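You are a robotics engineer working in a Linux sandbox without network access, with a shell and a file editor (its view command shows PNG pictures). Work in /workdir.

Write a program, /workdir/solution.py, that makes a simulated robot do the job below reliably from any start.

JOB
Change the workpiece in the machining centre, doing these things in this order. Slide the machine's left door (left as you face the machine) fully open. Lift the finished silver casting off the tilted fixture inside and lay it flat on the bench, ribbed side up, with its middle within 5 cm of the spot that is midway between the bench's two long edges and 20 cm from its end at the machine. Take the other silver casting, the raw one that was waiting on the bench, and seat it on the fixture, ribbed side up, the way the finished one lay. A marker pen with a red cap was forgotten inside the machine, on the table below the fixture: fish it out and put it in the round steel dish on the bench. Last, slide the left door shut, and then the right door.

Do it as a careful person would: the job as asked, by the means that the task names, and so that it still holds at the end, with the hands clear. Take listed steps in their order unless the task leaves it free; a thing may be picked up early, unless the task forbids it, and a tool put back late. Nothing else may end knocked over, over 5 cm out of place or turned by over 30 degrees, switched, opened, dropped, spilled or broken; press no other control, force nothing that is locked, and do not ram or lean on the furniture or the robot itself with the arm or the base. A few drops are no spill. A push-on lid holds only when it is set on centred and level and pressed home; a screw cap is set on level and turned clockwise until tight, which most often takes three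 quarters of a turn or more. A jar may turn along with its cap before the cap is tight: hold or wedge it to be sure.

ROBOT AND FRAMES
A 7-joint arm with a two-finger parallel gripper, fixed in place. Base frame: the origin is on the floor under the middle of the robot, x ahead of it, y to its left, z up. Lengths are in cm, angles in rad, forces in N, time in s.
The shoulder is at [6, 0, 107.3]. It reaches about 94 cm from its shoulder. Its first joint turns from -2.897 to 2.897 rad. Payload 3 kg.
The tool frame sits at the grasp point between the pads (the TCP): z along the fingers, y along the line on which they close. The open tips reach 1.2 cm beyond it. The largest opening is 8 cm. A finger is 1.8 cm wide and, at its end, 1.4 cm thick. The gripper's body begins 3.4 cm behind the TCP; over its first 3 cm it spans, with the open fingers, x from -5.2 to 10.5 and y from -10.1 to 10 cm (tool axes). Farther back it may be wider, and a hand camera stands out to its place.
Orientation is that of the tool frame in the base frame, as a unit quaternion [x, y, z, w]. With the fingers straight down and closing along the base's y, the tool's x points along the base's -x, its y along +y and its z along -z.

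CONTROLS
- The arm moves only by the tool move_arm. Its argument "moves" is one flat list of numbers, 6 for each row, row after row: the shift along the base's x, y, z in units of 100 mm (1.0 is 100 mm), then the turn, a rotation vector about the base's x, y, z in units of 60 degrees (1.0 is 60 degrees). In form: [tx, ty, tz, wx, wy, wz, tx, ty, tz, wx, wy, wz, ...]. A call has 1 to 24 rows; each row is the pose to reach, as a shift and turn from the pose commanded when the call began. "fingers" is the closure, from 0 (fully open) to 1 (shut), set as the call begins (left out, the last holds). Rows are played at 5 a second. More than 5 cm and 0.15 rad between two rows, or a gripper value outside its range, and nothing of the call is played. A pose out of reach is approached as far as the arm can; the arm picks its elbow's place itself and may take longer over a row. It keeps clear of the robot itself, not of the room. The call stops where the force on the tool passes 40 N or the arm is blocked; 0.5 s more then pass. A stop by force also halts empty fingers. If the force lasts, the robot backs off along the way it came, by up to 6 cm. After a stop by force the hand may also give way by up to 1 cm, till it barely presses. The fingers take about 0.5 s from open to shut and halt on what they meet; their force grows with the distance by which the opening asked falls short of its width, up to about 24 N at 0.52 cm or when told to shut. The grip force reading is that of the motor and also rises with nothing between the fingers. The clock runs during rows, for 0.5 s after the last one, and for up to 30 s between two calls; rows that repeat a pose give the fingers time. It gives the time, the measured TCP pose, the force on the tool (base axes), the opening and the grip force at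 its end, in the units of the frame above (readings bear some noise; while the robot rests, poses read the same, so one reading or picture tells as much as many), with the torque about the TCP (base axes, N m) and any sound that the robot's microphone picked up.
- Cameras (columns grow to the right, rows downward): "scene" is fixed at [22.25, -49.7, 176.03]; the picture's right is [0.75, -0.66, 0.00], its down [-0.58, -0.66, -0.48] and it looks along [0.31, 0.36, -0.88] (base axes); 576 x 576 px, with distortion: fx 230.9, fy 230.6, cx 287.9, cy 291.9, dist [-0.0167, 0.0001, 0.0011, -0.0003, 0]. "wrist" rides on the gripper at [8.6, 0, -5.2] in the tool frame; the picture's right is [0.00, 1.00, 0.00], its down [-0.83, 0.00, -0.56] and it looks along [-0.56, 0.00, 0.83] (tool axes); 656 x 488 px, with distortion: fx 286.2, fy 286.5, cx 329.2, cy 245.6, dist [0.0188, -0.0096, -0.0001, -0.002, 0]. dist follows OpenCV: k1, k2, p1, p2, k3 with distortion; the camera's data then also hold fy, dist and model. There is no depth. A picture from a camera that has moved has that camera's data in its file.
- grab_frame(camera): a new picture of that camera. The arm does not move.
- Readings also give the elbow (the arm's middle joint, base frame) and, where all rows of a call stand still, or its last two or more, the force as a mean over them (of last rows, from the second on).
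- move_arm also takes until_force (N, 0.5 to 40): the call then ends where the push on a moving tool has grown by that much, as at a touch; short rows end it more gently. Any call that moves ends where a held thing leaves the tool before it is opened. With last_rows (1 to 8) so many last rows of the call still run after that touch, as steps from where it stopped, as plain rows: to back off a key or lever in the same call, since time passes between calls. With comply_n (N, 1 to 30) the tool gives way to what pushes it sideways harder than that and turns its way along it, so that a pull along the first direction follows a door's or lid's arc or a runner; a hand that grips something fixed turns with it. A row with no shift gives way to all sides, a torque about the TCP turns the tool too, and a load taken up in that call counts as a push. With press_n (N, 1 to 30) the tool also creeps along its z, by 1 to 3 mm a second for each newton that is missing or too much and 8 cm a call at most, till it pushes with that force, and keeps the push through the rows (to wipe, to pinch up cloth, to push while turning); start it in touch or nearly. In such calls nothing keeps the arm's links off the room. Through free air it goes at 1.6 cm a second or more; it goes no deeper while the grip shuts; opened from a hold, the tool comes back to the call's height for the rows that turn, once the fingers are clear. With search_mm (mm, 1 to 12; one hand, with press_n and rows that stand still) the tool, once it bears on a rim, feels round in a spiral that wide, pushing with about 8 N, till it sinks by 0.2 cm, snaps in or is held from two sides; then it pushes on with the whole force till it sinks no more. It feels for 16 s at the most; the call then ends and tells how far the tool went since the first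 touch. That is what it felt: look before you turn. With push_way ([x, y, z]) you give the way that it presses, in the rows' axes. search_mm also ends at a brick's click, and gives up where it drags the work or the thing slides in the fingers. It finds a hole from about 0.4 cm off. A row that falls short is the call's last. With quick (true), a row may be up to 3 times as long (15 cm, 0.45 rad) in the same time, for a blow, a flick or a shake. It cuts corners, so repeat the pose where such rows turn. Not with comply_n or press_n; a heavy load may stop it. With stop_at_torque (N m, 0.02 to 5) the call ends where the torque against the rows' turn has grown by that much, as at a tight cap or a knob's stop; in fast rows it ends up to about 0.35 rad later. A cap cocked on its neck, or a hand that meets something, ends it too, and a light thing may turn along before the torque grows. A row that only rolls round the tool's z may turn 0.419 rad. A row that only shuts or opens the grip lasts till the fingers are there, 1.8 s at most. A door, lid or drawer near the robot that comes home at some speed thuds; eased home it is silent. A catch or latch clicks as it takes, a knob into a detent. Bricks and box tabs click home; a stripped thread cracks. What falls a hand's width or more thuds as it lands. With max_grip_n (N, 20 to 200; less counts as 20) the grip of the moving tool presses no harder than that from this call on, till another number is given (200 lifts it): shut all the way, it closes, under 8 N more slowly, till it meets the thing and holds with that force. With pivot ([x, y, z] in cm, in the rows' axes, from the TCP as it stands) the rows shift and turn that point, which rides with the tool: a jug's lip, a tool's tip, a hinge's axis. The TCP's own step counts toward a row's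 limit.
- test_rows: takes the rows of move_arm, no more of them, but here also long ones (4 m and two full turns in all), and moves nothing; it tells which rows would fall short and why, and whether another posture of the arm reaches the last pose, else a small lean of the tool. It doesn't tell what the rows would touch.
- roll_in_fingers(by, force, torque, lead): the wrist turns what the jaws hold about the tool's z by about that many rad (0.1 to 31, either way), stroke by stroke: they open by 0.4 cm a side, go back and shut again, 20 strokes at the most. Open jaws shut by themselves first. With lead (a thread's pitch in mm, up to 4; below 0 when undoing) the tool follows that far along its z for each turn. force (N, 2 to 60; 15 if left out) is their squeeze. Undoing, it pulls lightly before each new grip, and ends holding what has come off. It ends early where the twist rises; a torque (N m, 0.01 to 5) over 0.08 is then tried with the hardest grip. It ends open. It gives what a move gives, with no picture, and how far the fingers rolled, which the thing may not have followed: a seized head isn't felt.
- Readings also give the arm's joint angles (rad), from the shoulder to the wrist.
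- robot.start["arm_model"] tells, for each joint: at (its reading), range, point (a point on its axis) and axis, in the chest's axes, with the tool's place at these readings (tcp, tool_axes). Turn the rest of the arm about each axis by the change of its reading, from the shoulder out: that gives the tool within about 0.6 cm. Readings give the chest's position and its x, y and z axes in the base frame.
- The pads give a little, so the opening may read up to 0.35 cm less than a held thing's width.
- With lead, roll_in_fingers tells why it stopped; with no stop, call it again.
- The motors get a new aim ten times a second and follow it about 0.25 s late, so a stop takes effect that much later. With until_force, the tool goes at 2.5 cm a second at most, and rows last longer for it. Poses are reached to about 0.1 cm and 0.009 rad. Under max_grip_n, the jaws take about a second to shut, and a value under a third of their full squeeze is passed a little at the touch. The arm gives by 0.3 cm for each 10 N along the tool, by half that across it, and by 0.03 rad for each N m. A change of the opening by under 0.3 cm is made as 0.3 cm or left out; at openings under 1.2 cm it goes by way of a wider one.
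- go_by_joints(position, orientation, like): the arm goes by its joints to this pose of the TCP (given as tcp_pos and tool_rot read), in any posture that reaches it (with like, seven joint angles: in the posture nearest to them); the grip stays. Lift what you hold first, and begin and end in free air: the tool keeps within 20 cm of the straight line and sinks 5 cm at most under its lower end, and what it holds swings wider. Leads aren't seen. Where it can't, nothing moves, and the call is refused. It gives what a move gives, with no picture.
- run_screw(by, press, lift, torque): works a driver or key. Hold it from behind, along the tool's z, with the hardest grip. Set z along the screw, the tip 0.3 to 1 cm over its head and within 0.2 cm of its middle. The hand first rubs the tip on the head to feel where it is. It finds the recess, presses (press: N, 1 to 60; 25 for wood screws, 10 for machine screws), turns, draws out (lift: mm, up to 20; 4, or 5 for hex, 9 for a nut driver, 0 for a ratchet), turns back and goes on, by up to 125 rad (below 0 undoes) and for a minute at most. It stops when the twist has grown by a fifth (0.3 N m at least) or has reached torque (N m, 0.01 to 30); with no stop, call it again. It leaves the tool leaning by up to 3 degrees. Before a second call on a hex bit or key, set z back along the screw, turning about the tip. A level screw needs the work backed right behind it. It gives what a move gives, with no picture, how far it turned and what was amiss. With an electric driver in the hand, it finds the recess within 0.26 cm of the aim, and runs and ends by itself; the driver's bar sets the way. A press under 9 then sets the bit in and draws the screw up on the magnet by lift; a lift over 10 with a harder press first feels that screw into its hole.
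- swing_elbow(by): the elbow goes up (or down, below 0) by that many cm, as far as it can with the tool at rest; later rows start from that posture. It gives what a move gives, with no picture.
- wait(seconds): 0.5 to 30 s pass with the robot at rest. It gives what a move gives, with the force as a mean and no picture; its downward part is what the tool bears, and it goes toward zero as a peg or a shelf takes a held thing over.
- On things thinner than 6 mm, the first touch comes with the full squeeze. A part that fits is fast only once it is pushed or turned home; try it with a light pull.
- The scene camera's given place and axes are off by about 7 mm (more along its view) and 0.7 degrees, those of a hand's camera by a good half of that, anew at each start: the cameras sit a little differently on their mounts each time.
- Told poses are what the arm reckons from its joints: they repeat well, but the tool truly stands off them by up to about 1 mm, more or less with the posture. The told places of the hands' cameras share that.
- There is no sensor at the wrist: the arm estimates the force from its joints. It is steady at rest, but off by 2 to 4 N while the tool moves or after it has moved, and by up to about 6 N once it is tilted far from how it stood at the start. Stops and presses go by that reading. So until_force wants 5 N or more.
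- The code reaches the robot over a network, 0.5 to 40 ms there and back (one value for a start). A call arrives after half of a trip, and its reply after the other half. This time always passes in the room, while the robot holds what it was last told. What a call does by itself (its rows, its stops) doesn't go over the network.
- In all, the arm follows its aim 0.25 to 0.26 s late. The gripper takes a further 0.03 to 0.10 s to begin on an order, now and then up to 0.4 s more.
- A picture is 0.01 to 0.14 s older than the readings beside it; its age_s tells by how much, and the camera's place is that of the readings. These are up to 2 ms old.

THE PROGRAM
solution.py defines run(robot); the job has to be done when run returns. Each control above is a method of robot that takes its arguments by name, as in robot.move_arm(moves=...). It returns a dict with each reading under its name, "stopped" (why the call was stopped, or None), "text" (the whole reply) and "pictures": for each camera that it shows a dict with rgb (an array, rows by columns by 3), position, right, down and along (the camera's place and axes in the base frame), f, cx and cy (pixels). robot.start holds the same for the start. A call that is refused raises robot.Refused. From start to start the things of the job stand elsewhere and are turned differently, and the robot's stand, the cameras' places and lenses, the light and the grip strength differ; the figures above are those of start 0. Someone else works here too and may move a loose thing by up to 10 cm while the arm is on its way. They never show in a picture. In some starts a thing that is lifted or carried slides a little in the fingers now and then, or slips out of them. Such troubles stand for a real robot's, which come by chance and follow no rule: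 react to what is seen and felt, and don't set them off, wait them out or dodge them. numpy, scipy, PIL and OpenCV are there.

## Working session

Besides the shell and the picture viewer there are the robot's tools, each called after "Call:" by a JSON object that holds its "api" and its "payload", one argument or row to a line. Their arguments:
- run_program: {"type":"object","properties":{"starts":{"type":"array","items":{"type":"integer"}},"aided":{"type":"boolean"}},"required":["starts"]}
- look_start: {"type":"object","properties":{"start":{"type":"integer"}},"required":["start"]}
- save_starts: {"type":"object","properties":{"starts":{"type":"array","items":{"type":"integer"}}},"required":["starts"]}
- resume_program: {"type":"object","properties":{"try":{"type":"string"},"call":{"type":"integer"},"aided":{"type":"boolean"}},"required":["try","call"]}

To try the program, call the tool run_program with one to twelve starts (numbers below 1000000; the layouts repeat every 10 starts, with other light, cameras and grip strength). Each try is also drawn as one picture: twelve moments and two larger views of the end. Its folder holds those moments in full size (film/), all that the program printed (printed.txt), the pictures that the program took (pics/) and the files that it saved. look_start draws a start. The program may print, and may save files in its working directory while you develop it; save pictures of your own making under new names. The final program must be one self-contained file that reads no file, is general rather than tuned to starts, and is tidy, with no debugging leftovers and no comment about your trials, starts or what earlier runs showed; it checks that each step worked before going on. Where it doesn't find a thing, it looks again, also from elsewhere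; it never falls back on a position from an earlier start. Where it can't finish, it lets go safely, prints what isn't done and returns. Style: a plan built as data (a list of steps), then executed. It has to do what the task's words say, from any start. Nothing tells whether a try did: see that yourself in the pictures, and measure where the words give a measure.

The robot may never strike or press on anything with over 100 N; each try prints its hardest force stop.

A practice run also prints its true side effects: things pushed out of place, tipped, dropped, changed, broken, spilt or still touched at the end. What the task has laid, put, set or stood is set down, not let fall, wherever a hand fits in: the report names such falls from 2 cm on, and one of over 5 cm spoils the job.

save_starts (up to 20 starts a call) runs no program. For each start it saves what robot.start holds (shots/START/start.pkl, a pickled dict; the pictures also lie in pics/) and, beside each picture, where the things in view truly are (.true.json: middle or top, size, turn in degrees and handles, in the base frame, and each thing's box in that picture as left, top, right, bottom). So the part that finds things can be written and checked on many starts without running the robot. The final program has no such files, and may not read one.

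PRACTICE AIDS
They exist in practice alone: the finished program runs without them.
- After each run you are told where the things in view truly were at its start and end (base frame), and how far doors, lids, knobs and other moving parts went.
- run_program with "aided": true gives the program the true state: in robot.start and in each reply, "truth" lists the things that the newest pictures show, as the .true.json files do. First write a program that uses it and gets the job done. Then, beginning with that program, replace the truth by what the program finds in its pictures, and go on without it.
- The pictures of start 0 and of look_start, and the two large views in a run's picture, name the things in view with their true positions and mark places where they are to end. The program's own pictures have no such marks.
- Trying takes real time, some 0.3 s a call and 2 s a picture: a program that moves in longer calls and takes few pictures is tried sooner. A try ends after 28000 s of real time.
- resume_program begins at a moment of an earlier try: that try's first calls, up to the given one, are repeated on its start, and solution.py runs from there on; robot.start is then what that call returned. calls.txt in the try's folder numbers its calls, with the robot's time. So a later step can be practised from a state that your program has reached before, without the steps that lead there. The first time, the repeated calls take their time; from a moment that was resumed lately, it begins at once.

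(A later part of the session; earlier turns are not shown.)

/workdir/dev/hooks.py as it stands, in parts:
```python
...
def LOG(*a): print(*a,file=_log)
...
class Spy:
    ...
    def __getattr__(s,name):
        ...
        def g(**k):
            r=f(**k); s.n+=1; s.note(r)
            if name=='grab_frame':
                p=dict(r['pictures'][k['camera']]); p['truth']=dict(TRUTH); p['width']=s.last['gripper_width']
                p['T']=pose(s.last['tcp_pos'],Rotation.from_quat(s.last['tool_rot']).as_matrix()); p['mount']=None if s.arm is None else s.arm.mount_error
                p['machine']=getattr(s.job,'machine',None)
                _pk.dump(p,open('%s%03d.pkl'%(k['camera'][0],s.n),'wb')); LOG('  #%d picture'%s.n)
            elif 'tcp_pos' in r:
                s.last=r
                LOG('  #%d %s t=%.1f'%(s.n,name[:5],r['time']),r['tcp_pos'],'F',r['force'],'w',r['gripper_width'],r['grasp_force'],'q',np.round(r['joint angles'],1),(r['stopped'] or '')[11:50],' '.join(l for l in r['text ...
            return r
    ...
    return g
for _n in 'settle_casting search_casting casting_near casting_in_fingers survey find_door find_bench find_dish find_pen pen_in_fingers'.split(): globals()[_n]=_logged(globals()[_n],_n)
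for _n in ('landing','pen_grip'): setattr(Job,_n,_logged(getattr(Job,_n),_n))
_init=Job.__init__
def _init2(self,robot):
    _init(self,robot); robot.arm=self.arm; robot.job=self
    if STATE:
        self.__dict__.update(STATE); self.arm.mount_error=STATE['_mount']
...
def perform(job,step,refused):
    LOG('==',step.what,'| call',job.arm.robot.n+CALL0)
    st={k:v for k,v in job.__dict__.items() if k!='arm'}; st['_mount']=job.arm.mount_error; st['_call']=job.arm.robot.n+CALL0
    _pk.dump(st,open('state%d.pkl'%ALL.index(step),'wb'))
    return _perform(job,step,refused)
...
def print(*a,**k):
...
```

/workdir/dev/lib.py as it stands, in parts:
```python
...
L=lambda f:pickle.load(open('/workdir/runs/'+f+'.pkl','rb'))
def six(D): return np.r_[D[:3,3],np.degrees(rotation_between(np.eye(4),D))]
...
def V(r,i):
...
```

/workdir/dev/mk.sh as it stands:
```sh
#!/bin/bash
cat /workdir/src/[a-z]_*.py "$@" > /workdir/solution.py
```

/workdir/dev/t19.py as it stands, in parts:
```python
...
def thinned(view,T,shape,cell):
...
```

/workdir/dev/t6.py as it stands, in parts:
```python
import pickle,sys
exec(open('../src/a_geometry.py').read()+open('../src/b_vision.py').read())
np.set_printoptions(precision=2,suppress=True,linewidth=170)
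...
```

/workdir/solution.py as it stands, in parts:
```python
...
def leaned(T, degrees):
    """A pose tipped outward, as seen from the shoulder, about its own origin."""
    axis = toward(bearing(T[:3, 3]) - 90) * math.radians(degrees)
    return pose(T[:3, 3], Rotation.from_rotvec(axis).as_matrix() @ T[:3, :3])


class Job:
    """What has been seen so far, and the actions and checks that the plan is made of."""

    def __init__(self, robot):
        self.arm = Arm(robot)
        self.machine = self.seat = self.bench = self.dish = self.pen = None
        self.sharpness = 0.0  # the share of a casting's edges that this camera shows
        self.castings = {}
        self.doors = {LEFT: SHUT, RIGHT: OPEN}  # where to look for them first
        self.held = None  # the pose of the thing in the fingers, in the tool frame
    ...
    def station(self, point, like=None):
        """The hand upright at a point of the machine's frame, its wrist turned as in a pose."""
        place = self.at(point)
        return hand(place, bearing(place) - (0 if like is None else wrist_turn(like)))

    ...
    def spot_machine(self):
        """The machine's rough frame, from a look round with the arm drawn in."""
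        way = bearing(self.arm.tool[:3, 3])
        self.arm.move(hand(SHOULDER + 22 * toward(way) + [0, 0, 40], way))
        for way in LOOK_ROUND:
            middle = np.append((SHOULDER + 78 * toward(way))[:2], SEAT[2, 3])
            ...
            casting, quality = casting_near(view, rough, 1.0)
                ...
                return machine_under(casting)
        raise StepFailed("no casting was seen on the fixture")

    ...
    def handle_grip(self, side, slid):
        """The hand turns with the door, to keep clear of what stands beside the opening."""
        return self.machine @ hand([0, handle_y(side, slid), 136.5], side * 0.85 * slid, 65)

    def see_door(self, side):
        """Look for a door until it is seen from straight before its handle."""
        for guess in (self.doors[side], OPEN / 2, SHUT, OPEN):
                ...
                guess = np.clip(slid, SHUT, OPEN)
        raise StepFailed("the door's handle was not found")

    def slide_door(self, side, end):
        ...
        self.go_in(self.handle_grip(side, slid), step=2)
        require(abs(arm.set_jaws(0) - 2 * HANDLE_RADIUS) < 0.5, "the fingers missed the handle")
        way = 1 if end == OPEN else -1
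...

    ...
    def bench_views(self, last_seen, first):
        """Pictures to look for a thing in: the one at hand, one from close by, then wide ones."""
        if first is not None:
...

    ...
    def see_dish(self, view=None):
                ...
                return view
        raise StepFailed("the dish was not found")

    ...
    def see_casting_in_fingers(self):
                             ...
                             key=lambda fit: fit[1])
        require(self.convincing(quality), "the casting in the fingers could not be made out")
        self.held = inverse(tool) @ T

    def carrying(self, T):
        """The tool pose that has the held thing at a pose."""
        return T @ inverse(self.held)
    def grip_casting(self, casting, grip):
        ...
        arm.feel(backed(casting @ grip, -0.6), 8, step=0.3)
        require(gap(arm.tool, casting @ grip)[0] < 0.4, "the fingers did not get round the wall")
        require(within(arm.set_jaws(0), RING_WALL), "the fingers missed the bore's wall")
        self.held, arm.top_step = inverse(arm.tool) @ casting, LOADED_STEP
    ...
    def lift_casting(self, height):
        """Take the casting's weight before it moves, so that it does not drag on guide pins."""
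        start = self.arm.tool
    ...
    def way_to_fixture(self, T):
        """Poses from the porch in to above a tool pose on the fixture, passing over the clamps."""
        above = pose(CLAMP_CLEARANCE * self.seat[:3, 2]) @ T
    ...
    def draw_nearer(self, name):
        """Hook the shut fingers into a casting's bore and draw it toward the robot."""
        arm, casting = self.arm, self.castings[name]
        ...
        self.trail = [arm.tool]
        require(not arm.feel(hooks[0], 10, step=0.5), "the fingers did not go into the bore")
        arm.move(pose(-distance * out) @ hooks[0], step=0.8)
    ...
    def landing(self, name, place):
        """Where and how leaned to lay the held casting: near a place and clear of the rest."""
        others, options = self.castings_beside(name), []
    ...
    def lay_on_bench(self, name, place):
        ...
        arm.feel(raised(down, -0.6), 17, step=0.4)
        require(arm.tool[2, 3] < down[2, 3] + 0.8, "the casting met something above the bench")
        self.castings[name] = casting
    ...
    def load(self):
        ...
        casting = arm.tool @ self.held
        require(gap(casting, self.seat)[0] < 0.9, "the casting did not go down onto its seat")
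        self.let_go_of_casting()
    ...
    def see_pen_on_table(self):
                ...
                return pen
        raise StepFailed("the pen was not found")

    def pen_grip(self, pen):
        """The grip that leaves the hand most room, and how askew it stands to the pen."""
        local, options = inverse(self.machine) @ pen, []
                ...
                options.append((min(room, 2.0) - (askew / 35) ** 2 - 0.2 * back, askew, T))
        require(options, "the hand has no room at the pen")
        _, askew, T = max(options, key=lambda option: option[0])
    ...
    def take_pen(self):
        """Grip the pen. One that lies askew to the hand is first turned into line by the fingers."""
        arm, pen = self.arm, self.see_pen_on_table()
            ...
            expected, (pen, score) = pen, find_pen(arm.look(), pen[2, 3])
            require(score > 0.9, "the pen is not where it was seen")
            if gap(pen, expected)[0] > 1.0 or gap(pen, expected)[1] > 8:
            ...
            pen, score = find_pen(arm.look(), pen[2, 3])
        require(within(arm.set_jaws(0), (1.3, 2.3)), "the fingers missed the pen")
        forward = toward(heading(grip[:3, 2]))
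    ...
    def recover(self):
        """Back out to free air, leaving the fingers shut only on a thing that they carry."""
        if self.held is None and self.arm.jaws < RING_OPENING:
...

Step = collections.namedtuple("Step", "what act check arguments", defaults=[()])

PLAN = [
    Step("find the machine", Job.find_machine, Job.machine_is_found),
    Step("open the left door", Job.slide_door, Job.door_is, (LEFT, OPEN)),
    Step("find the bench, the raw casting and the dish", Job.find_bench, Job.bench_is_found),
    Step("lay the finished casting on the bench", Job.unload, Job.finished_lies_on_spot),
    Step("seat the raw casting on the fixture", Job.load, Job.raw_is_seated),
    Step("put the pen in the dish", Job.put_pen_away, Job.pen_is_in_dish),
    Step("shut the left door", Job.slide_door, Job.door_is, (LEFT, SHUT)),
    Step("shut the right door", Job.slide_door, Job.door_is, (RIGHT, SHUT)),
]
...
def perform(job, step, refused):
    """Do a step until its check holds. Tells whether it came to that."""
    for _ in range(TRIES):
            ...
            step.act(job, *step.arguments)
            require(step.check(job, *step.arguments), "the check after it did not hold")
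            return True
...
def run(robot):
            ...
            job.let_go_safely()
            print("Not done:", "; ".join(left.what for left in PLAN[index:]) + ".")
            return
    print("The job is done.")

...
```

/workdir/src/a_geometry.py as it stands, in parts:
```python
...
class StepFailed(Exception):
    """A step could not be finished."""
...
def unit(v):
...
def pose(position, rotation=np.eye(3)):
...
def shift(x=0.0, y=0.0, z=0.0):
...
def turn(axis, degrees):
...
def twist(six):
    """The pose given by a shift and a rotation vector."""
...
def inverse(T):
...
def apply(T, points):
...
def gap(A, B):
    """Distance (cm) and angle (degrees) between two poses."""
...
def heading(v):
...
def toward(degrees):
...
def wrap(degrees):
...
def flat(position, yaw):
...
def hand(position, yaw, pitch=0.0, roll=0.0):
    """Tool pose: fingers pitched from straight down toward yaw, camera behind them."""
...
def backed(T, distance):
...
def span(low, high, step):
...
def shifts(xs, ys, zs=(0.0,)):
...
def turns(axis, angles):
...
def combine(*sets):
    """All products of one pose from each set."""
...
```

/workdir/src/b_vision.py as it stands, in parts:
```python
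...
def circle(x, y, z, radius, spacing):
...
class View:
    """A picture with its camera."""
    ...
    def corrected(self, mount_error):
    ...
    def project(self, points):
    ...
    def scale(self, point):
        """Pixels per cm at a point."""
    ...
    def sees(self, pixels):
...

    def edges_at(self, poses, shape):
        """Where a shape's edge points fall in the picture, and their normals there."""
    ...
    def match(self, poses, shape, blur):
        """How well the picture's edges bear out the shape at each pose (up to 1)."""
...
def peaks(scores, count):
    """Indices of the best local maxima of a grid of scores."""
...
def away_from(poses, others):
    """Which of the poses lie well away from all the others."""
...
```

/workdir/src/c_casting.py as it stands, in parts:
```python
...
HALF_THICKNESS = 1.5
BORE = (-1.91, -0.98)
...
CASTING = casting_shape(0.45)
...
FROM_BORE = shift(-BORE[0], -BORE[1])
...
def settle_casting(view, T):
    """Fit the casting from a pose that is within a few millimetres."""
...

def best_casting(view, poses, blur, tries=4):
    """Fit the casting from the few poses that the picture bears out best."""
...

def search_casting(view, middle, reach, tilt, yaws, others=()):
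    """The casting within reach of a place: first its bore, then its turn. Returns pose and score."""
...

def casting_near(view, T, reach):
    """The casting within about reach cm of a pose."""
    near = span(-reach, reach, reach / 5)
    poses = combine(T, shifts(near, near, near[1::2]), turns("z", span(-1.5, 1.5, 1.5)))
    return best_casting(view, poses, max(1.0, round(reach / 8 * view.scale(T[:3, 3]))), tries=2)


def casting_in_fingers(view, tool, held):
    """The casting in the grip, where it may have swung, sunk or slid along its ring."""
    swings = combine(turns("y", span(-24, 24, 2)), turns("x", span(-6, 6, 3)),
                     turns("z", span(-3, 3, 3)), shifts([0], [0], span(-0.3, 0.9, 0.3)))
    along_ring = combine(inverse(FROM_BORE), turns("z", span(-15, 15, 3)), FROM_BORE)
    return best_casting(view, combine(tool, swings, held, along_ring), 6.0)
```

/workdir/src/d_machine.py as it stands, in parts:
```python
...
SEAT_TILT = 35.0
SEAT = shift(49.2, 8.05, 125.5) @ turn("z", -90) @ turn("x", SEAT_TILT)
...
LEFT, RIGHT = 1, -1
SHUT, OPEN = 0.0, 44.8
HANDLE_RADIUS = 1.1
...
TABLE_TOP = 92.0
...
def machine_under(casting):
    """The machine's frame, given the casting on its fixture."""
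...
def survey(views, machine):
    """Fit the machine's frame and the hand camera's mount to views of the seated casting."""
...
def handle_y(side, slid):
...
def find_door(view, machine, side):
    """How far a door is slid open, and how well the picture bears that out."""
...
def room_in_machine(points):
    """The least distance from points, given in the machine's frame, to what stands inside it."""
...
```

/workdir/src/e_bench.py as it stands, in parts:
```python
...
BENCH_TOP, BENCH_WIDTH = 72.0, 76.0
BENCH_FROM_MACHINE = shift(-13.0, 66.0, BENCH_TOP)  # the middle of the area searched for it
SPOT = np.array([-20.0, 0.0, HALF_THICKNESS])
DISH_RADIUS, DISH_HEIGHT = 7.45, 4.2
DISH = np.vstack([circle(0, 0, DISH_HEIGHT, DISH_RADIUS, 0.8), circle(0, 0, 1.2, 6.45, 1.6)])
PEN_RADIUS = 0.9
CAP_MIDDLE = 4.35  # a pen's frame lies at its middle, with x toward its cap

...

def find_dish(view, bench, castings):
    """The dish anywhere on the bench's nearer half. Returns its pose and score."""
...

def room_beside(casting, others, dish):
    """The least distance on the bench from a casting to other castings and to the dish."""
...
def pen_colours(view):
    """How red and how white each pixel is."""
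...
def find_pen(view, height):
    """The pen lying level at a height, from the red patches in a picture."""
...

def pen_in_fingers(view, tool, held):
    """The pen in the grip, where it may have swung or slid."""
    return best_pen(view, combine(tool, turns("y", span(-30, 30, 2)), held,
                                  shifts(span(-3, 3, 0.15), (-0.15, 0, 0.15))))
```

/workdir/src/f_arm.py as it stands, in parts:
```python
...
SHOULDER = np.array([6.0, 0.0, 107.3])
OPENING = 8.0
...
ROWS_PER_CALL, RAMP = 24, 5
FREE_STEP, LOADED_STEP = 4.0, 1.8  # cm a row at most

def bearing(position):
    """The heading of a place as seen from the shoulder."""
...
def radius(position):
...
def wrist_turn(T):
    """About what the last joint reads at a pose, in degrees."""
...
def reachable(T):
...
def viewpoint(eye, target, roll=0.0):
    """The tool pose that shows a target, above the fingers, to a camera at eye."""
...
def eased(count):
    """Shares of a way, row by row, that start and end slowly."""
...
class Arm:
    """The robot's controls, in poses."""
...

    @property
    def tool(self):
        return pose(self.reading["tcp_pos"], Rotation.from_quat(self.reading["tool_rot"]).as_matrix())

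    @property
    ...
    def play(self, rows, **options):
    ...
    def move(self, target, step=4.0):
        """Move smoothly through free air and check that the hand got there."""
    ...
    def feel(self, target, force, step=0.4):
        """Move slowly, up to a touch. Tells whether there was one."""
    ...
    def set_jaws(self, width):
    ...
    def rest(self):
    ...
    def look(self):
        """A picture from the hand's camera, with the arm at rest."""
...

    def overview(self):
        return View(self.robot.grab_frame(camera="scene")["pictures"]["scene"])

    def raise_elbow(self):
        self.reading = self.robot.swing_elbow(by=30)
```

```bash
cd /workdir; python3 - <<'EOF'
p='src/c_casting.py'; s=open(p).read()
old=s[s.index('def best_casting('):s.index('def search_casting(')]
new='''def best_casting(view, poses, expected, blur):
    """Climb from the poses that the picture bears out best, and fit the casting from the top."""
    shape, chance = view.thinned(expected, CASTING), np.random.default_rng(0)
    for blur in np.maximum(blur / np.array([1, 1.5, 2, 3]), 1.0):
        best = poses[np.argsort(-view.match(poses, shape, blur))[:30]]
        spread = blur / view.scale(expected[:3, 3]) * np.repeat([0.75, 0.1], 3)
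        poses = combine(best, [np.eye(4), *map(twist, chance.normal(size=(80, 6)) * spread)])
    best = poses[np.argsort(-view.match(poses, shape, blur))[:4]]
    return max((settle_casting(view, T) for T in best), key=lambda fit: fit[1])


'''
s=s.replace(old,new)
old=s[s.index('def casting_near('):]
new='''def casting_near(view, T, reach):
    """The casting within about reach cm of a pose, and twice as many degrees."""
    near, tilts = span(-reach, reach, reach / 4), span(-2 * reach, 2 * reach, 2 * reach)
    poses = combine(T, shifts(near, near, near[::2]), turns("z", tilts), turns("x", tilts))
    return best_casting(view, poses, T, reach / 6 * view.scale(T[:3, 3]))


def casting_in_fingers(view, tool, held):
    """The casting in the grip, where it may have swung, sunk or slid along its ring."""
    swings = combine(turns("y", span(-24, 24, 3)),
                     shifts(span(-0.4, 0.4, 0.2), [0], span(-0.3, 1.2, 0.3)))
    along_ring = combine(inverse(FROM_BORE), turns("z", span(-15, 15, 2)), FROM_BORE)
    poses = combine(tool, swings, held, along_ring)
    below_camera = ((view.place[:3, 3] - poses[:, :3, 3]) * poses[:, :3, 2]).sum(axis=1) > 4
    return best_casting(view, poses[below_camera], tool @ held, 6.0)

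'''
s=s.replace(old,new); open(p,'w').write(s)

p='src/b_vision.py'; s=open(p).read()
s=s.replace('''    def edges_at(self, poses, shape):''','''    def thinned(self, T, shape):
        """Those of a shape's points that spread evenly over the picture."""
        pixels = self.project(apply(T, shape[:, :3]))
        seen = self.sees(pixels) | (not self.sees(pixels).any())
        return shape[seen][np.unique(pixels[seen] // 12, axis=0, return_index=True)[1]]

    def edges_at(self, poses, shape):''')
open(p,'w').write(s)

p='src/e_bench.py'; s=open(p).read()
old=s[s.index('def pen_in_fingers('):]
new='''def pen_in_fingers(view, tool, held):
    """The pen in the grip, which may have swung or slid, from the red end that faces the camera."""
    expected = tool @ held
    axis = expected[:3, 0] * np.sign(expected[:3, 0] @ view.place[:3, 2])
    red = np.uint8(pen_colours(view)[0] > 0.5)
    red[:, np.abs(np.arange(red.shape[1]) - view.middle[0]) > 130] = 0
    _, size, _, pixel = cv2.minMaxLoc(cv2.distanceTransform(red, cv2.DIST_L2, 5))
    if size < 15 or axis @ unit(tool[:3, 3] - view.place[:3, 3]) < 0.96:
        return expected
    end = apply(view.place, np.append(pixel - view.middle, view.focal[0]) * END_RADIUS / size)
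    pinch = expected[:3, 3] + axis * (axis @ (tool - expected)[:3, 3])
    along = unit(pinch - end + axis)
    swing = Rotation.from_rotvec(np.cross(axis, along)).as_matrix()
    return pose(end + PEN_LENGTH / 2 * along, swing @ expected[:3, :3])

'''
s=s.replace(old,new)
s=s.replace('PEN_RADIUS = 0.9\n','PEN_LENGTH, PEN_RADIUS, END_RADIUS = 13.5, 0.9, 0.84\n')
old=s[s.index('def find_dish('):s.index('def room_beside(')]
new='''def dish_near(view, T):
    """The dish within a centimetre of a pose, and its score."""
    near = span(-1, 1, 0.1)
    poses = combine(T, shifts(near, near))
    scores = view.match(poses, DISH, max(0.7, 0.1 * view.scale(T[:3, 3])))
    return poses[scores.argmax()], scores.max()


def find_dish(view, bench, castings):
    """The dish anywhere on the bench's nearer half, and its score."""
    xs, ys = span(-70, 0, 0.5), span(-BENCH_WIDTH / 2, BENCH_WIDTH / 2, 0.5)
    poses = combine(bench, shifts(xs, ys))
    scores = (view.match(poses, DISH, 2.0) * away_from(poses, castings)).reshape(len(xs), len(ys))
    return max((dish_near(view, T) for T in poses[peaks(scores, 4)]), key=lambda fit: fit[1])


'''
s=s.replace(old,new); open(p,'w').write(s)
EOF
cd dev; cat > t21.py <<'EOF'
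exec(open('lib.py').read())
for r,ids in [('015_start0',[142]),('016_start0',[169]),('016_start1',[160]),('016_start3',[160])]:
  for i in ids:
    p=L(r+'/w%03d'%i); v=V(r,i); t=p['truth']['marker pen']; T=p['T']
    true=flat(t['centre'],heading(T[:3,2]))
    for d in (0,1.5,-1.5):
        P=pen_in_fingers(v,T,inverse(T)@true@shift(d)); print(r,six(inverse(true)@P))
    D=flat([*p['truth']['chip dish']['centre'][:2],72],0)
    print('dish',[ (six(inverse(D)@f[0])[:2],round(f[1],2)) for f in [dish_near(v,D@shift(x,y)) for x,y in ((0.3,-0.3),(2,0),(0,3),(3,-3),(-5,3))]])
# casting_near regression
for r in ['016_start0','016_start1','016_start2','016_start3']:
    out=[];t0=time.time()
    for f in sorted(glob.glob('/workdir/runs/%s/w*.pkl'%r)):
        i=int(f[-7:-4]); p=L(r+'/w%03d'%i)
        if p['width']<1.5 or i<6 or i>135: continue
        v=V(r,i) if i>14 else View(p,p['width']).corrected(L(r+'/w018')['mount'])
        for n in ('raw timing cover','timing cover casting'):
            t=p['truth'][n]; T=flat(t['centre'],t['yaw'])@turn('x',t['tilt'])
            if v.sees(v.project(T[:3,3][None]+[0,0,0]))[0] and v.scale(T[:3,3])>4 and apply(inverse(v.place),T[:3,3])[2]>0 or (np.linalg.norm(T[:3,3]-p['T'][:3,3])<12):
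                F,q=casting_near(v,T@twist(np.array([.8,-.7,.5,.02,.01,-.03])),1.5); out.append('%d:%.1f/%.2f'%(i,np.linalg.norm(F[:3,3]-T[:3,3]),q))
    print(r,*out,round((time.time()-t0)/len(out),2))
EOF
python3 t21.py | sed 's/np.float..//g; s/array//g'
```

```text
015_start0 [-3.67 -0.71 -5.71 -0.   54.51 -6.77]
015_start0 [-3.67 -0.71 -5.71 -0.   54.51 -6.77]
015_start0 [-3.67 -0.71 -5.71 -0.   54.51 -6.77]
dish [(([-0.1,  0.1]), (0.59)), (([1. , 0.3]), (0.19)), (([0.1, 2. ]), (0.2)), (([ 4. , -3.7]), (0.02)), (([-4.9,  2.5]), (0.1))]
016_start0 [-0.13  0.    0.   -0.    0.48 -0.45]
016_start0 [-0.13  0.    0.   -0.    0.48 -0.45]
016_start0 [-0.13  0.    0.   -0.    0.48 -0.45]
dish [(([-0.1,  0.2]), (0.56)), (([1. , 0.5]), (0.17)), (([0.6, 2.3]), (0.16)), (([ 4. , -3.8]), (0.03)), (([-4.2,  3.4]), (0.1))]
016_start1 [-0.33  0.    0.01  0.    3.72 -0.96]
016_start1 [-0.33  0.    0.01  0.    3.72 -0.96]
016_start1 [-0.33  0.    0.01  0.    3.72 -0.96]
dish [(([-0.3,  0.3]), (0.53)), (([1., 1.]), (0.14)), (([0., 2.]), (0.13)), (([ 3.8, -3.5]), (0.05)), (([-4.1,  2.8]), (0.1))]
016_start3 [ 0.02  0.04  0.05 -0.   -1.82  1.47]
016_start3 [ 0.02  0.04  0.05 -0.   -1.82  1.47]
016_start3 [ 0.02  0.04  0.05 -0.   -1.82  1.47]
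dish [(([-0.1,  0.1]), (0.57)), (([1. , 0.3]), (0.2)), (([0.4, 2. ]), (0.16)), (([ 2.7, -2.7]), (0.03)), (([-5. ,  2.5]), (0.11))]
016_start0 8:0.1/0.83 11:0.1/0.83 14:0.1/0.85 35:0.2/0.84 43:0.1/0.80 46:0.0/0.81 71:0.1/0.87 76:0.1/0.87 76:0.2/0.88 80:0.1/0.80 83:0.1/0.77 113:0.1/0.80 0.57
016_start1 8:0.4/0.64 11:0.3/0.63 14:0.4/0.63 44:0.1/0.60 52:0.3/0.64 55:0.3/0.70 83:0.2/0.66 83:0.3/0.72 86:0.1/0.72 86:0.4/0.70 91:0.3/0.70 94:0.3/0.71 126:0.3/0.69 0.58
016_start2 8:0.5/0.39 11:0.3/0.45 14:0.4/0.48 54:0.7/0.52 62:0.4/0.45 65:0.4/0.60 79:0.4/0.45 82:0.3/0.62 107:0.4/0.47 107:0.5/0.55 111:0.6/0.56 111:0.5/0.51 128:0.4/0.55 131:0.4/0.57 0.64
016_start3 8:0.1/0.69 11:0.1/0.69 14:0.1/0.69 35:0.3/0.68 43:0.1/0.68 46:0.1/0.71 71:0.3/0.69 71:0.1/0.79 75:0.2/0.72 75:0.2/0.74 92:0.1/0.71 95:0.1/0.65 127:0.1/0.67 0.61
```

```bash
cd /workdir; python3 - <<'EOF'
p='src/e_bench.py'; s=open(p).read()
s=s.replace("    along = unit(pinch - end + axis)\n","    along = unit(pinch - end + axis * max(0, 3 - axis @ (pinch - end)))\n")
open(p,'w').write(s)
p='src/f_arm.py'; s=open(p).read()
s=s.replace('FREE_STEP, LOADED_STEP = 4.0, 1.8','FREE_STEP, LOADED_STEP = 4.0, 2.4')
a=s.index('    def overview(self):'); b=s.index('    def raise_elbow')
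s=s[:a]+s[b:]
s=s.replace('''    @property
    def force(self):
        return np.array(self.reading["force"])
''','''    @property
    def squeezes(self):
        return self.jaws > 0.6 and self.reading["grasp_force"] > 8
''')
open(p,'w').write(s)
EOF
cat > src/g_job.py <<'EOF'

# ------------------------------------------------------------------- the job

FINISHED, RAW, PEN = "finished casting", "raw casting", "pen"
FRONT, PORCH, OVER_BENCH = (-6, -19, 145), (-12, 22, 135), (-33, 38, 112)  # in the machine's frame
LOOK_ROUND = (-45, -20, -70, 10, -100)  # headings from the shoulder
SURVEY_VIEWS = [((-8, -21, 150), 0), ((5, -25, 150), 35), ((5, -21, 150), -35)]  # eye, roll
BENCH_VIEWS = [((-41, 24, 130), (-38, 58, 72)), ((-54, 22, 126), (-42, 56, 72))]  # eye, target
TABLE_VIEWS = [((11, 0, 122), (32, 0, 93)), ((8, 16, 122), (30, 12, 93)),
               ((6, -8, 124), (28, -10, 93))]
RING_GRIPS = [hand([2.54, -1.41, 0.9], yaw) for yaw in (264.5, 84.5)]  # astride the bore's wall
RING_WALL, RING_OPENING, PEN_WIDTH = (0.9, 1.65), 2.6, (1.3, 2.3)
CLAMP_CLEARANCE = 9.7
SAG = 0.9  # how far the arm gives when it takes up a casting's weight
ALL_ROUND = span(-180, 177, 3)
PEN_APPROACH = [shift(-4, 0, 12), shift(-5, 0, 2.6), shift(0, 0, 2.6)]
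HAND_POINTS = np.vstack([
    shifts((-3.3, 3.3), span(-10.2, 10.2, 1.7), span(-10, -3.4, 1.1))[:, :3, 3],
    shifts((-5.2, 10.5), (-2.5, 0, 2.5), span(-10, -3.4, 2.2))[:, :3, 3],
    *[circle(0, 0, z, 5.5, 2.5)[:, :3] for z in span(-30, -10, 2.5)]])


def require(condition, problem):
    if not condition:
        raise StepFailed(problem)


def within(value, limits):
    return limits[0] <= value <= limits[1]


def alike(A, B, distance, angle):
    return np.all(np.less(gap(A, B), (distance, angle)))


def raised(T, height):
    return shift(z=height) @ T


def leaned(T, degrees):
    """A pose tipped outward, as seen from the shoulder, about its own origin."""
    axis = toward(bearing(T[:3, 3]) - 90) * math.radians(degrees)
    return pose(T[:3, 3], Rotation.from_rotvec(axis).as_matrix() @ T[:3, :3])


class Job:
    """What has been seen so far, and the actions and checks that the plan is made of."""

    def __init__(self, robot):
        self.arm = Arm(robot)
        self.machine = self.seat = self.bench = self.dish = None
        self.fixture_views = []
        self.sharpness = 0.0  # the share of a casting's edges that this camera shows
        self.doors = {LEFT: SHUT, RIGHT: OPEN}  # where to look for them first
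        self.things = {}  # where the castings and the pen were last seen or left
        self.carried = self.held = None  # what is in the fingers, and its pose in the tool frame
        self.vacated = None  # where the raw casting lay
        self.trail = []  # the way back out of a tight place

    # Getting about

    def at(self, point):
        return apply(self.machine, point)

    def local(self, T):
        return inverse(self.machine) @ T

    def station(self, point, like=None):
        """The hand upright at a point of the machine's frame, its wrist turned as in a pose."""
        place = self.at(point)
        return hand(place, bearing(place) - (0 if like is None else wrist_turn(like)))

    def travel(self, T):
        """Move through free air, going round the front of the robot with the elbow up."""
        start, end = self.local(self.arm.tool)[1, 3], self.local(T)[1, 3]
        for point in (FRONT, PORCH, OVER_BENCH)[::1 if start < end else -1]:
            if min(start, end) + 6 < point[1] < max(start, end) - 2:
                self.arm.move(self.station(point, like=T))
                self.arm.raise_elbow()
        self.arm.move(T)

    def go_in(self, *poses, step=3.0):
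        for T in poses:
            self.trail.append(self.arm.tool)
            self.arm.move(T, step=step)

    def go_out(self, step=3.0, keep=0):
        while len(self.trail) > keep:
            self.arm.move(self.trail[-1], step=step)
            self.trail.pop()

    def look_from(self, eye, target, roll=0.0):
        self.travel(viewpoint(eye, target, roll))
        return self.arm.look()

    def convincing(self, quality):
        return quality > 0.72 * self.sharpness

    # Holding things

    def take_hold(self, name, T):
        self.carried, self.held = name, inverse(self.arm.tool) @ T
        self.arm.top_step = FREE_STEP if name == PEN else LOADED_STEP

    def lose_hold(self):
        self.things[self.carried] = self.arm.tool @ self.held
        self.carried = self.held = None
        self.arm.top_step = FREE_STEP

    def carrying(self, T):
        """The tool pose that has the held thing at a pose."""
        return T @ inverse(self.held)

    def see_in_fingers(self):
        """Measure how the held thing now sits in the grip."""
        view, tool = self.arm.look(), self.arm.tool
        require(self.arm.squeezes, f"the {self.carried} is no longer in the fingers")
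        if self.carried == PEN:
            T = pen_in_fingers(view, tool, self.held)
        else:
            T, quality = casting_in_fingers(view, tool, self.held)
            require(self.convincing(quality), "the casting in the fingers could not be made out")
        self.held = inverse(tool) @ T
        return view

    # The machine and its doors

    def spot_machine(self):
        """The machine's rough frame, from a look round with the arm drawn in."""
        way = bearing(self.arm.tool[:3, 3])
        self.arm.move(hand(SHOULDER + 22 * toward(way) + [0, 0, 40], way))
        for way in LOOK_ROUND:
            middle = np.append((SHOULDER + 78 * toward(way))[:2], SEAT[2, 3])
            view = self.arm.look_from(viewpoint(SHOULDER + 15 * toward(way) + [0, 0, 43], middle))
            rough, _ = search_casting(view, middle, 33, SEAT_TILT, way - 90 + span(-45, 45, 3))
            casting, quality = casting_near(view, rough, 1.0)
            if quality > 0.33:
                return machine_under(casting)
        raise StepFailed("no casting was seen on the fixture")

    def survey_machine(self, views):
        machine, mount_error, quality = survey(views, self.machine)
        require(quality > 0.3, "the views of the fixture do not agree")
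        self.machine, self.arm.mount_error = machine, mount_error
        self.seat = self.things[FINISHED] = machine @ SEAT
        return quality

    def find_machine(self):
        self.arm.set_jaws(OPENING)
        self.machine = self.spot_machine()
        self.trail = [self.arm.tool]
        views = [self.arm.look_from(viewpoint(self.at(eye), self.at(SEAT[:3, 3]), roll))
                 for eye, roll in SURVEY_VIEWS]
        self.sharpness, self.fixture_views = self.survey_machine(views), views
        self.go_out()

    def machine_is_found(self):
        return self.seat is not None

    def handle_grip(self, side, slid):
        """The hand turns with the door, to keep clear of what stands beside the opening."""
        return self.machine @ hand([0, handle_y(side, slid), 136.5], side * 0.85 * slid, 65)

    def see_door(self, side):
        """Look for a door until it is seen from straight before its handle."""
        for guess in (self.doors[side], OPEN / 2, SHUT, OPEN):
            for _ in range(2):
                grip = self.handle_grip(side, guess)
                eye = grip[:3, 3] - 22 * toward(heading(grip[:3, 2]))
                slid, score = find_door(self.look_from(eye, grip[:3, 3] - [0, 0, 5]),
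                                        self.machine, side)
                if score > 0.3 and abs(slid - guess) < 3:
                    self.doors[side] = slid
                    return slid
                guess = np.clip(slid, SHUT, OPEN)
        raise StepFailed("the door's handle was not found")

    def slide_door(self, side, end):
        """Take a door by its handle and ease it up to its stop."""
        arm, slid = self.arm, self.see_door(side)
        arm.set_jaws(5.5)
        arm.move(backed(self.handle_grip(side, slid), 10))
        self.go_in(self.handle_grip(side, slid), step=2)
        require(abs(arm.set_jaws(0) - 2 * HANDLE_RADIUS) < 0.5, "the fingers missed the handle")
        way = 1 if end == OPEN else -1
        try:
            if abs(end - slid) > 2:
                arm.move(self.handle_grip(side, end - 1.0 * way), step=1.1)
            arm.feel(self.handle_grip(side, end + 0.8 * way), 20, step=0.08)
        finally:
            self.trail = [backed(arm.tool, 10)]
            self.doors[side] = abs(self.local(arm.tool)[1, 3]) - handle_y(LEFT, SHUT)
        arm.set_jaws(5.5)
        self.go_out()

    def door_is(self, side, end):
        return abs(self.see_door(side) - end) < 0.8

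    # The bench

    def find_bench(self):
        for eye, target in BENCH_VIEWS:
            view = self.look_from(self.at(eye), self.at(target))
            bench, score = find_bench(view, self.machine @ BENCH_FROM_MACHINE)
            if score > 0.25:
                self.bench = bench
                self.see_casting_on_bench(RAW, view)
                self.see_dish(view)
                return

    def bench_is_found(self):
        return self.dish is not None

    def is_over_bench(self, T):
        x, y, _ = apply(inverse(self.bench), T[:3, 3])
        return x < 0 and abs(y) < BENCH_WIDTH / 2

    def bench_views(self, last_seen, first=None):
        """Pictures to look for a thing in: the one at hand, one from close by, then wide ones."""
        if first is not None:
            yield first
        if last_seen is not None and self.is_over_bench(last_seen):
            place = np.append(last_seen[:2, 3], BENCH_TOP + 2)
            eye = SHOULDER + np.clip(radius(place) - 22, 40, 62) * toward(bearing(place))
            yield self.look_from(np.append(eye[:2], BENCH_TOP + 37), place)
        for eye, target in BENCH_VIEWS:
            yield self.look_from(self.at(eye), self.at(target))

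    def castings_beside(self, name):
        """The castings on the bench, other than the one named."""
        return [T for other, T in self.things.items()
                if other not in (name, PEN, self.carried) and self.is_over_bench(T)]

    def see_casting_on_bench(self, name, view=None):
        middle = apply(self.bench, [-45, -10, HALF_THICKNESS])
        for view in self.bench_views(self.things.get(name), view):
            rough, _ = search_casting(view, middle, 48, 0, ALL_ROUND, self.castings_beside(name))
            T, quality = casting_near(view, rough, 1.0)
            if self.convincing(quality):
                self.things[name] = T
                return T
        raise StepFailed(f"the {name} was not found on the bench")

    def see_dish(self, view=None):
        for view in self.bench_views(self.dish, view):
            dish, score = find_dish(view, self.bench, self.castings_beside(None))
            if score > 0.42:
                self.dish = dish
                return view
        raise StepFailed("the dish was not found")

    # Taking the castings

    def see_casting_below(self, name):
        view = self.arm.look()
        for reach in (1.0, 3.0):
            T, quality = casting_near(view, self.things[name], reach)
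            if self.convincing(quality):
                self.things[name] = T
                return T
        raise StepFailed(f"the {name} is not where it was seen")

    def grip_casting(self, name, grip):
        """From above a casting, close in on it by eye and grip the whole wall of its bore."""
        arm = self.arm
        self.go_in(backed(self.see_casting_below(name) @ grip, 2.8), step=2)
        casting = self.see_casting_below(name)
        arm.move(backed(casting @ grip, 2.4), step=1)
        arm.feel(backed(casting @ grip, -0.8), 8, step=0.3)
        require(gap(arm.tool, casting @ grip)[0] < 0.6, "the fingers did not get round the wall")
        require(within(arm.set_jaws(0), RING_WALL), "the fingers missed the bore's wall")
        self.take_hold(name, casting)

    def lift_casting(self, height):
        """Take the casting's weight before it moves, so that it does not drag on guide pins."""
        rows = [raised(self.arm.tool, SAG * t) for t in (1 / 3, 2 / 3, 1)]
        stopped = self.arm.play(rows + [backed(rows[-1], height * t) for t in eased(16)])
        require(not stopped, stopped)
        self.see_in_fingers()

    def way_to_fixture(self, T):
        """Poses from the porch in to above a tool pose on the fixture, passing over the clamps."""
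        above = pose(CLAMP_CLEARANCE * self.seat[:3, 2]) @ T
        before = pose(self.machine[:3, :3] @ [-35, 5, 0]) @ above
        return [self.station(PORCH, like=T), before, above]

    def take_off_fixture(self, name):
        arm, grip = self.arm, RING_GRIPS[0]
        self.things[name] = self.seat
        arm.set_jaws(RING_OPENING)
        porch, *way = self.way_to_fixture(self.seat @ grip)
        self.travel(porch)
        arm.raise_elbow()
        self.go_in(*way)
        if self.fixture_views:
            views, self.fixture_views = self.fixture_views + [arm.look()], []
            self.survey_machine(views)
        self.grip_casting(name, grip)
        self.lift_casting(6)
        self.trail = self.way_to_fixture(self.carrying(self.seat))
        self.go_out()

    def draw_nearer(self, name):
        """Hook the shut fingers into a casting's bore and draw it toward the robot."""
        arm, casting = self.arm, self.things[name]
        bore = apply(casting, [*BORE, 0.9])
        out = toward(bearing(bore))
        hooks = [leaned(hand(bore - 1.5 * out, bearing(bore) + 180), a) for a in range(0, 25, 4)]
        hooks = [T for T in hooks if reachable(T)]
        require(hooks, f"the {name} lies out of reach")
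        distance = max(radius(apply(casting, RING_GRIPS[0][:3, 3])) - 76.5, 2) + 1.5
        arm.set_jaws(0)
        self.travel(raised(hooks[0], 8))
        require(alike(self.see_casting_below(name), casting, 1.2, 5), f"the {name} has moved")
        self.trail = [arm.tool]
        require(not arm.feel(hooks[0], 10, step=0.5), "the fingers did not go into the bore")
        arm.move(pose(-distance * out) @ hooks[0], step=0.8)
        arm.move(pose(out) @ arm.tool, step=1)
        self.trail = [raised(arm.tool, 10)]
        self.go_out()

    def take_off_bench(self, name):
        for _ in range(4):
            casting = self.see_casting_on_bench(name)
            grips = [G for G in RING_GRIPS if reachable(backed(casting @ G, -0.5))]
            if grips:
                break
            self.draw_nearer(name)
        require(grips, f"the {name} lies out of reach")
        self.arm.set_jaws(RING_OPENING)
        self.travel(backed(casting @ grips[0], 9))
        self.grip_casting(name, grips[0])
        self.vacated = self.things[name]
        self.lift_casting(3)
        self.trail = [raised(self.arm.tool, 15)]
        self.go_out()

    def take_casting(self, name):
        if self.carried:
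            return
        if self.local(self.things[name])[0, 3] > 0:
            self.take_off_fixture(name)
        else:
            self.take_off_bench(name)

    # Setting the castings down

    def let_go_of_casting(self):
        self.arm.set_jaws(RING_OPENING)
        self.lose_hold()
        self.arm.move(backed(self.arm.tool, 3), step=1)

    def landing(self, place):
        """Where and how leaned to lay the held casting: near a place and clear of the rest."""
        others, now, options = self.castings_beside(None), self.arm.tool @ self.held, []
        for short, aside, yaw in itertools.product(range(4), (-2, 0, 2), range(130, 251, 10)):
            offset = apply(turn("z", bearing(place)), [-short, aside, 0])
            T = flat(place + offset, bearing(place) + yaw)
            leans = [a for a in range(21) if reachable(raised(leaned(self.carrying(T), a), -0.5))]
            room = min(room_beside(T, others, self.dish), 4)
            if leans and room > 0.5:
                cost = 0.4 * leans[0] + 0.25 * offset @ offset + 0.02 * gap(now, T)[1] - 2 * room
                options.append((cost, T, leans[0]))
        require(options, "the place on the bench is not free or out of reach")
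        _, T, lean = min(options, key=lambda option: option[0])
        return leaned(self.carrying(T), lean), lean

    def lay_on_bench(self, place):
        arm = self.arm
        self.travel(raised(self.landing(place)[0], 14))
        self.see_in_fingers()
        down, lean = self.landing(place)
        arm.move(raised(down, 14))
        self.go_in(raised(down, 2.5 + 0.3 * lean), step=2)
        arm.feel(raised(down, -0.6), 17, step=0.4)
        require(arm.tool[2, 3] < down[2, 3] + 1.0, "the casting met something above the bench")
        self.let_go_of_casting()
        self.go_out()

    def seat_casting(self):
        """Lower the held casting between the guide pins, measuring it afresh on the way."""
        arm, name = self.arm, self.carried
        self.travel(self.station(PORCH, like=self.carrying(self.seat)))
        arm.raise_elbow()
        self.see_in_fingers()
        self.go_in(*self.way_to_fixture(self.carrying(self.seat))[1:])
        self.see_in_fingers()
        self.go_in(self.carrying(self.seat @ shift(y=0.05, z=5)), step=1.5)
        self.see_in_fingers()
        for _ in range(3):
            arm.move(self.carrying(self.seat @ shift(y=0.05, z=4.5)), step=1)
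            arm.feel(self.carrying(self.seat @ shift(z=-0.7)), 28, step=0.3)
            self.see_in_fingers()
            if alike(arm.tool @ self.held, self.seat, 0.7, 4):
                self.let_go_of_casting()
                self.see_casting_below(name)
                self.trail.pop()
                return self.go_out()
            self.lift_casting(4)
        raise StepFailed("the casting did not go down onto its seat")

    def unload(self):
        self.take_casting(FINISHED)
        self.lay_on_bench(apply(self.bench, SPOT))

    def finished_lies_on_spot(self):
        T = self.see_casting_on_bench(FINISHED)
        return np.linalg.norm(T[:3, 3] - apply(self.bench, SPOT)) < 4.2 and T[2, 2] > 0.998

    def load(self):
        self.take_casting(RAW)
        self.seat_casting()

    def raw_is_seated(self):
        return alike(self.things[RAW], self.seat, 0.45, 1.5)

    # The pen

    def see_pen_on_table(self):
        self.travel(self.station((-12, 0, 130)))
        self.trail = [self.arm.tool]
        for eye, target in TABLE_VIEWS:
            view = self.arm.look_from(viewpoint(self.at(eye), self.at(target)))
            pen, score = find_pen(view, TABLE_TOP + PEN_RADIUS)
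            if score > 0.9:
                return pen
        raise StepFailed("the pen was not found")

    def pen_grip(self, pen):
        """The grip that leaves the hand most room, and how askew it stands to the pen."""
        pen, options = self.local(pen), []
        for yaw, pitch, back in itertools.product(range(-50, 51, 5), (20, 25, 30, 35), (2.2, 4)):
            along = pen[:3, 0] * np.sign(pen[:3, 0] @ toward(yaw) + 1e-9)
            askew = abs(wrap(heading(along) - yaw))
            T = hand(pen[:3, 3] - back * along + [0, 0, 0.75], yaw, pitch)
            room = min(room_in_machine(apply(way @ T, HAND_POINTS))
                       for way in [np.eye(4), *PEN_APPROACH])
            if askew <= 58 and room > 0:
                options.append((min(room, 2.0) - (askew / 35) ** 2 - 0.2 * back, askew, T))
        require(options, "the hand has no room at the pen")
        _, askew, T = max(options, key=lambda option: option[0])
        return T, askew

    def take_pen_off_table(self):
        """Grip the pen. One that lies askew to the hand is first turned into line by the fingers."""
        arm, pen = self.arm, self.see_pen_on_table()
        self.trail.append(arm.tool)
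        for _ in range(8):
            grip, askew = self.pen_grip(pen)
            arm.set_jaws(OPENING)
            arm.move(self.machine @ PEN_APPROACH[0] @ grip, step=2)
            expected, (pen, score) = pen, find_pen(arm.look(), pen[2, 3])
            require(score > 0.9, "the pen is not where it was seen")
            if not alike(pen, expected, 1.2, 8):
                continue
            grip = pose((self.local(pen) - self.local(expected))[:3, 3]) @ grip
            self.go_in(*[self.machine @ way @ grip for way in PEN_APPROACH[1:]], step=1.2)
            self.trail.append(arm.tool)
            arm.feel(self.machine @ grip, 10)
            for width in span(2.5, 3 + askew / 20, 0.4)[::-1]:
                arm.set_jaws(width)
            if askew <= 25:
                return self.grip_pen(pen)
            arm.set_jaws(5.0)
            self.go_out(step=1.2, keep=2)
            pen, score = find_pen(arm.look(), pen[2, 3])
            require(score > 0.9, "the pen is not where it was turned")
        raise StepFailed("the pen did not come into line with the hand")

    def grip_pen(self, pen):
        """Shut the fingers, which bring the pen into line, and come away with it."""
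        arm = self.arm
        require(within(arm.set_jaws(0), PEN_WIDTH), "the fingers missed the pen")
        axis = np.cross(arm.tool[:3, 1], [0, 0, 1])
        middle = arm.tool[:3, 3] + axis * (axis @ (pen - arm.tool)[:3, 3])
        self.take_hold(PEN, flat([*middle[:2], pen[2, 3]], heading(axis)))
        self.go_out(step=1.5, keep=2)
        self.go_out()

    def laying_pen(self, place):
        """The tool pose that has the held pen level at a place, pointing along the bench."""
        return self.carrying(flat(place, heading(-np.sign(self.held[0, 0]) * self.bench[:3, 0])))

    def lay_pen(self, place):
        self.go_in(raised(self.laying_pen(place), 2), step=2)
        self.arm.feel(self.laying_pen(place), 8)
        self.arm.set_jaws(self.arm.jaws + 1.2)
        self.lose_hold()
        self.go_out(step=1.5)

    def put_pen_away(self):
        if not self.carried:
            self.take_pen_off_table()
        self.see_dish()
        self.see_in_fingers()
        self.travel(raised(self.laying_pen(apply(self.dish, ON_SWARF)), 9))
        self.dish, score = dish_near(self.see_in_fingers(), self.dish)
        require(score > 0.33, "the dish is not where it was seen")
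        self.lay_pen(apply(self.dish, ON_SWARF))

    def pen_is_in_dish(self):
        pen, score = find_pen(self.see_dish(), BENCH_TOP + DISH_HEIGHT)
        return score > 0.5 and np.linalg.norm((pen - self.dish)[:2, 3]) < 3.5

    # After trouble

    def recover(self):
        """Back out to free air, leaving the fingers shut only on a thing that they carry."""
        self.arm.rest()
        if self.carried and not self.arm.squeezes:
            self.lose_hold()
        if self.arm.squeezes and not self.carried:
            self.arm.set_jaws(self.arm.jaws + 1.5)
        self.go_out(step=1.5)

    def let_go_safely(self):
        """Set down what is held where it came from, or on the bench where room has been made."""
        self.recover()
        if self.carried == FINISHED and self.vacated is None:
            self.seat_casting()
        elif self.carried == PEN:
            place = np.append(self.vacated[:2, 3], BENCH_TOP + PEN_RADIUS + 1)
            self.travel(raised(self.laying_pen(place), 15))
            self.lay_pen(place)
        elif self.carried:
            self.lay_on_bench(self.vacated[:3, 3])


Step = collections.namedtuple("Step", "what act check arguments", defaults=[()])

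PLAN = [
    Step("find the machine", Job.find_machine, Job.machine_is_found),
    Step("open the left door", Job.slide_door, Job.door_is, (LEFT, OPEN)),
    Step("find the bench, the raw casting and the dish", Job.find_bench, Job.bench_is_found),
    Step("lay the finished casting on the bench", Job.unload, Job.finished_lies_on_spot),
    Step("seat the raw casting on the fixture", Job.load, Job.raw_is_seated),
    Step("put the pen in the dish", Job.put_pen_away, Job.pen_is_in_dish),
    Step("shut the left door", Job.slide_door, Job.door_is, (LEFT, SHUT)),
    Step("shut the right door", Job.slide_door, Job.door_is, (RIGHT, SHUT)),
]
TRIES = 5


def perform(job, step, troubles):
    """Do a step until its check holds. Tells whether it came to that."""
    for attempt in range(TRIES):
        try:
            if attempt:
                job.recover()
            step.act(job, *step.arguments)
            require(step.check(job, *step.arguments), "the check after it did not hold")
            return True
        except troubles as trouble:
            print(f"Trouble with '{step.what}': {trouble}")
    return False


def run(robot):
    job, troubles = Job(robot), (StepFailed, robot.Refused)
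    for index, step in enumerate(PLAN):
        if not perform(job, step, troubles):
            try:
                job.let_go_safely()
            except troubles as trouble:
                print(f"Trouble with letting go: {trouble}")
            print("Not done:", "; ".join(left.what for left in PLAN[index:]) + ".")
            return
    print("The job is done.")
EOF
python3 - <<'EOF'
p='/workdir/src/e_bench.py'; s=open(p).read()
s=s.replace("PEN_LENGTH, PEN_RADIUS","ON_SWARF = (0, 0, DISH_HEIGHT + 0.4)  # where a pen lies on what is in the dish\nPEN_LENGTH, PEN_RADIUS")
open(p,'w').write(s)
p='/workdir/dev/hooks.py'; s=open(p).read()
s=s.replace("'q',np.round(r['joint angles'],1),","'q',np.round(r['joint angles'],1),'el',(np.round(apply(inverse(s.job.machine),r['elbow'])) if s.job is not None and s.job.machine is not None else '[]'),")
s=s.replace("find_dish find_pen","find_dish dish_near find_pen")
s=s.replace("if k!='arm'}","if k not in('arm','fixture_views')}")
s=s.replace('''    _init(self,robot); robot.arm=self.arm''','''    _init(self,robot); robot.arm=self.arm''')
s+='''
_sif=Job.see_in_fingers
def _sif2(self):
    v=_sif(self)
    if self.carried!=PEN: LOG('    held: tcp in casting',inverse(self.held)[:3,3],min((six(self.held@G)[3:] for G in RING_GRIPS),key=np.linalg.norm))
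    return v
Job.see_in_fingers=_sif2
'''
open(p,'w').write(s)
EOF
sed -i 's/s\/ q \\\[\[^\]\]\*\\\]\/\/;/s\/ q \\[[^]]*\\] el \\[[^]]*\\]\/\/; s\/ q \\[[^]]*\\]\/\/;/' dev/lg.sh; cat dev/lg.sh
cd dev; cat > t22.py <<'EOF'
exec(open('lib.py').read())
class R: start={}
j=Job(R); j.machine=np.eye(4)
for k,(d,u,a) in enumerate([(63.6,17.9,90),(65.3,13.3,43),(65.8,21.8,-41),(63.1,20.9,-42),(66.3,32.5,43),(64.1,24.4,-69),(65.3,29.8,43),(65.8,22.7,-42),(66.5,31.4,-8),(62.8,9.2,-82)]):
    t=time.time(); T,ask=j.pen_grip(flat([d-33.25,u-20.8,92.9],a)); print(k,T[:3,3],round(heading(T[:3,2])),round(math.degrees(math.acos(-T[2,2]))),round(ask),[round(room_in_machine(apply(w@T,HAND_POINTS)),1) for w in [np.eye(4),*PEN_APPROACH]],round(time.time()-t,1))
EOF
python3 t22.py | sed 's/np.float64//g'; ./mk.sh hooks.py
```

```text
#!/bin/bash
# lg.sh run [from [to]] : log without waits/pictures/joints
awk -v a="${2:-0}" -v b="${3:-9999}" '/^  #/{n=substr($1,2)+0} n>=a && n<=b' /workdir/runs/$1/log.txt | grep -v -E '^  #[0-9]+ (wait|picture|swing)' | sed -E 's/ q \[[^]]*\] el \[[^]]*\]//; s/ q \[[^]]*\]//; s/move_ //; s/, / /g; s/ +/ /g' | cut -c1-150
0 [30.35 -5.1  93.65] 40 35 50 [(0.5), (1.5), (1.5), (0.0)] 0.2
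1 [30.44 -9.   93.65] 15 25 28 [(2.1), (2.1), (2.1), (2.1)] 0.2
2 [29.53  3.62 93.65] -20 35 21 [(2.9), (1.9), (5.5), (3.2)] 0.2
3 [28.22  1.57 93.65] -30 35 12 [(2.9), (2.5), (5.5), (3.0)] 0.2
4 [30.12  8.97 93.65] 15 35 28 [(2.9), (1.6), (5.5), (3.4)] 0.2
5 [29.42  7.33 93.65] -30 35 39 [(2.6), (2.2), (5.5), (1.8)] 0.2
6 [29.12  6.27 93.65] 20 35 23 [(2.9), (2.0), (5.5), (3.6)] 0.2
7 [29.58  4.58 93.65] -20 35 22 [(2.9), (1.8), (5.5), (3.2)] 0.2
8 [31.07 10.91 93.65] -15 35 7 [(2.9), (2.0), (5.5), (2.5)] 0.2
9 [29.24 -9.42 93.65] -25 35 57 [(2.9), (1.0), (3.8), (2.7)] 0.2
```

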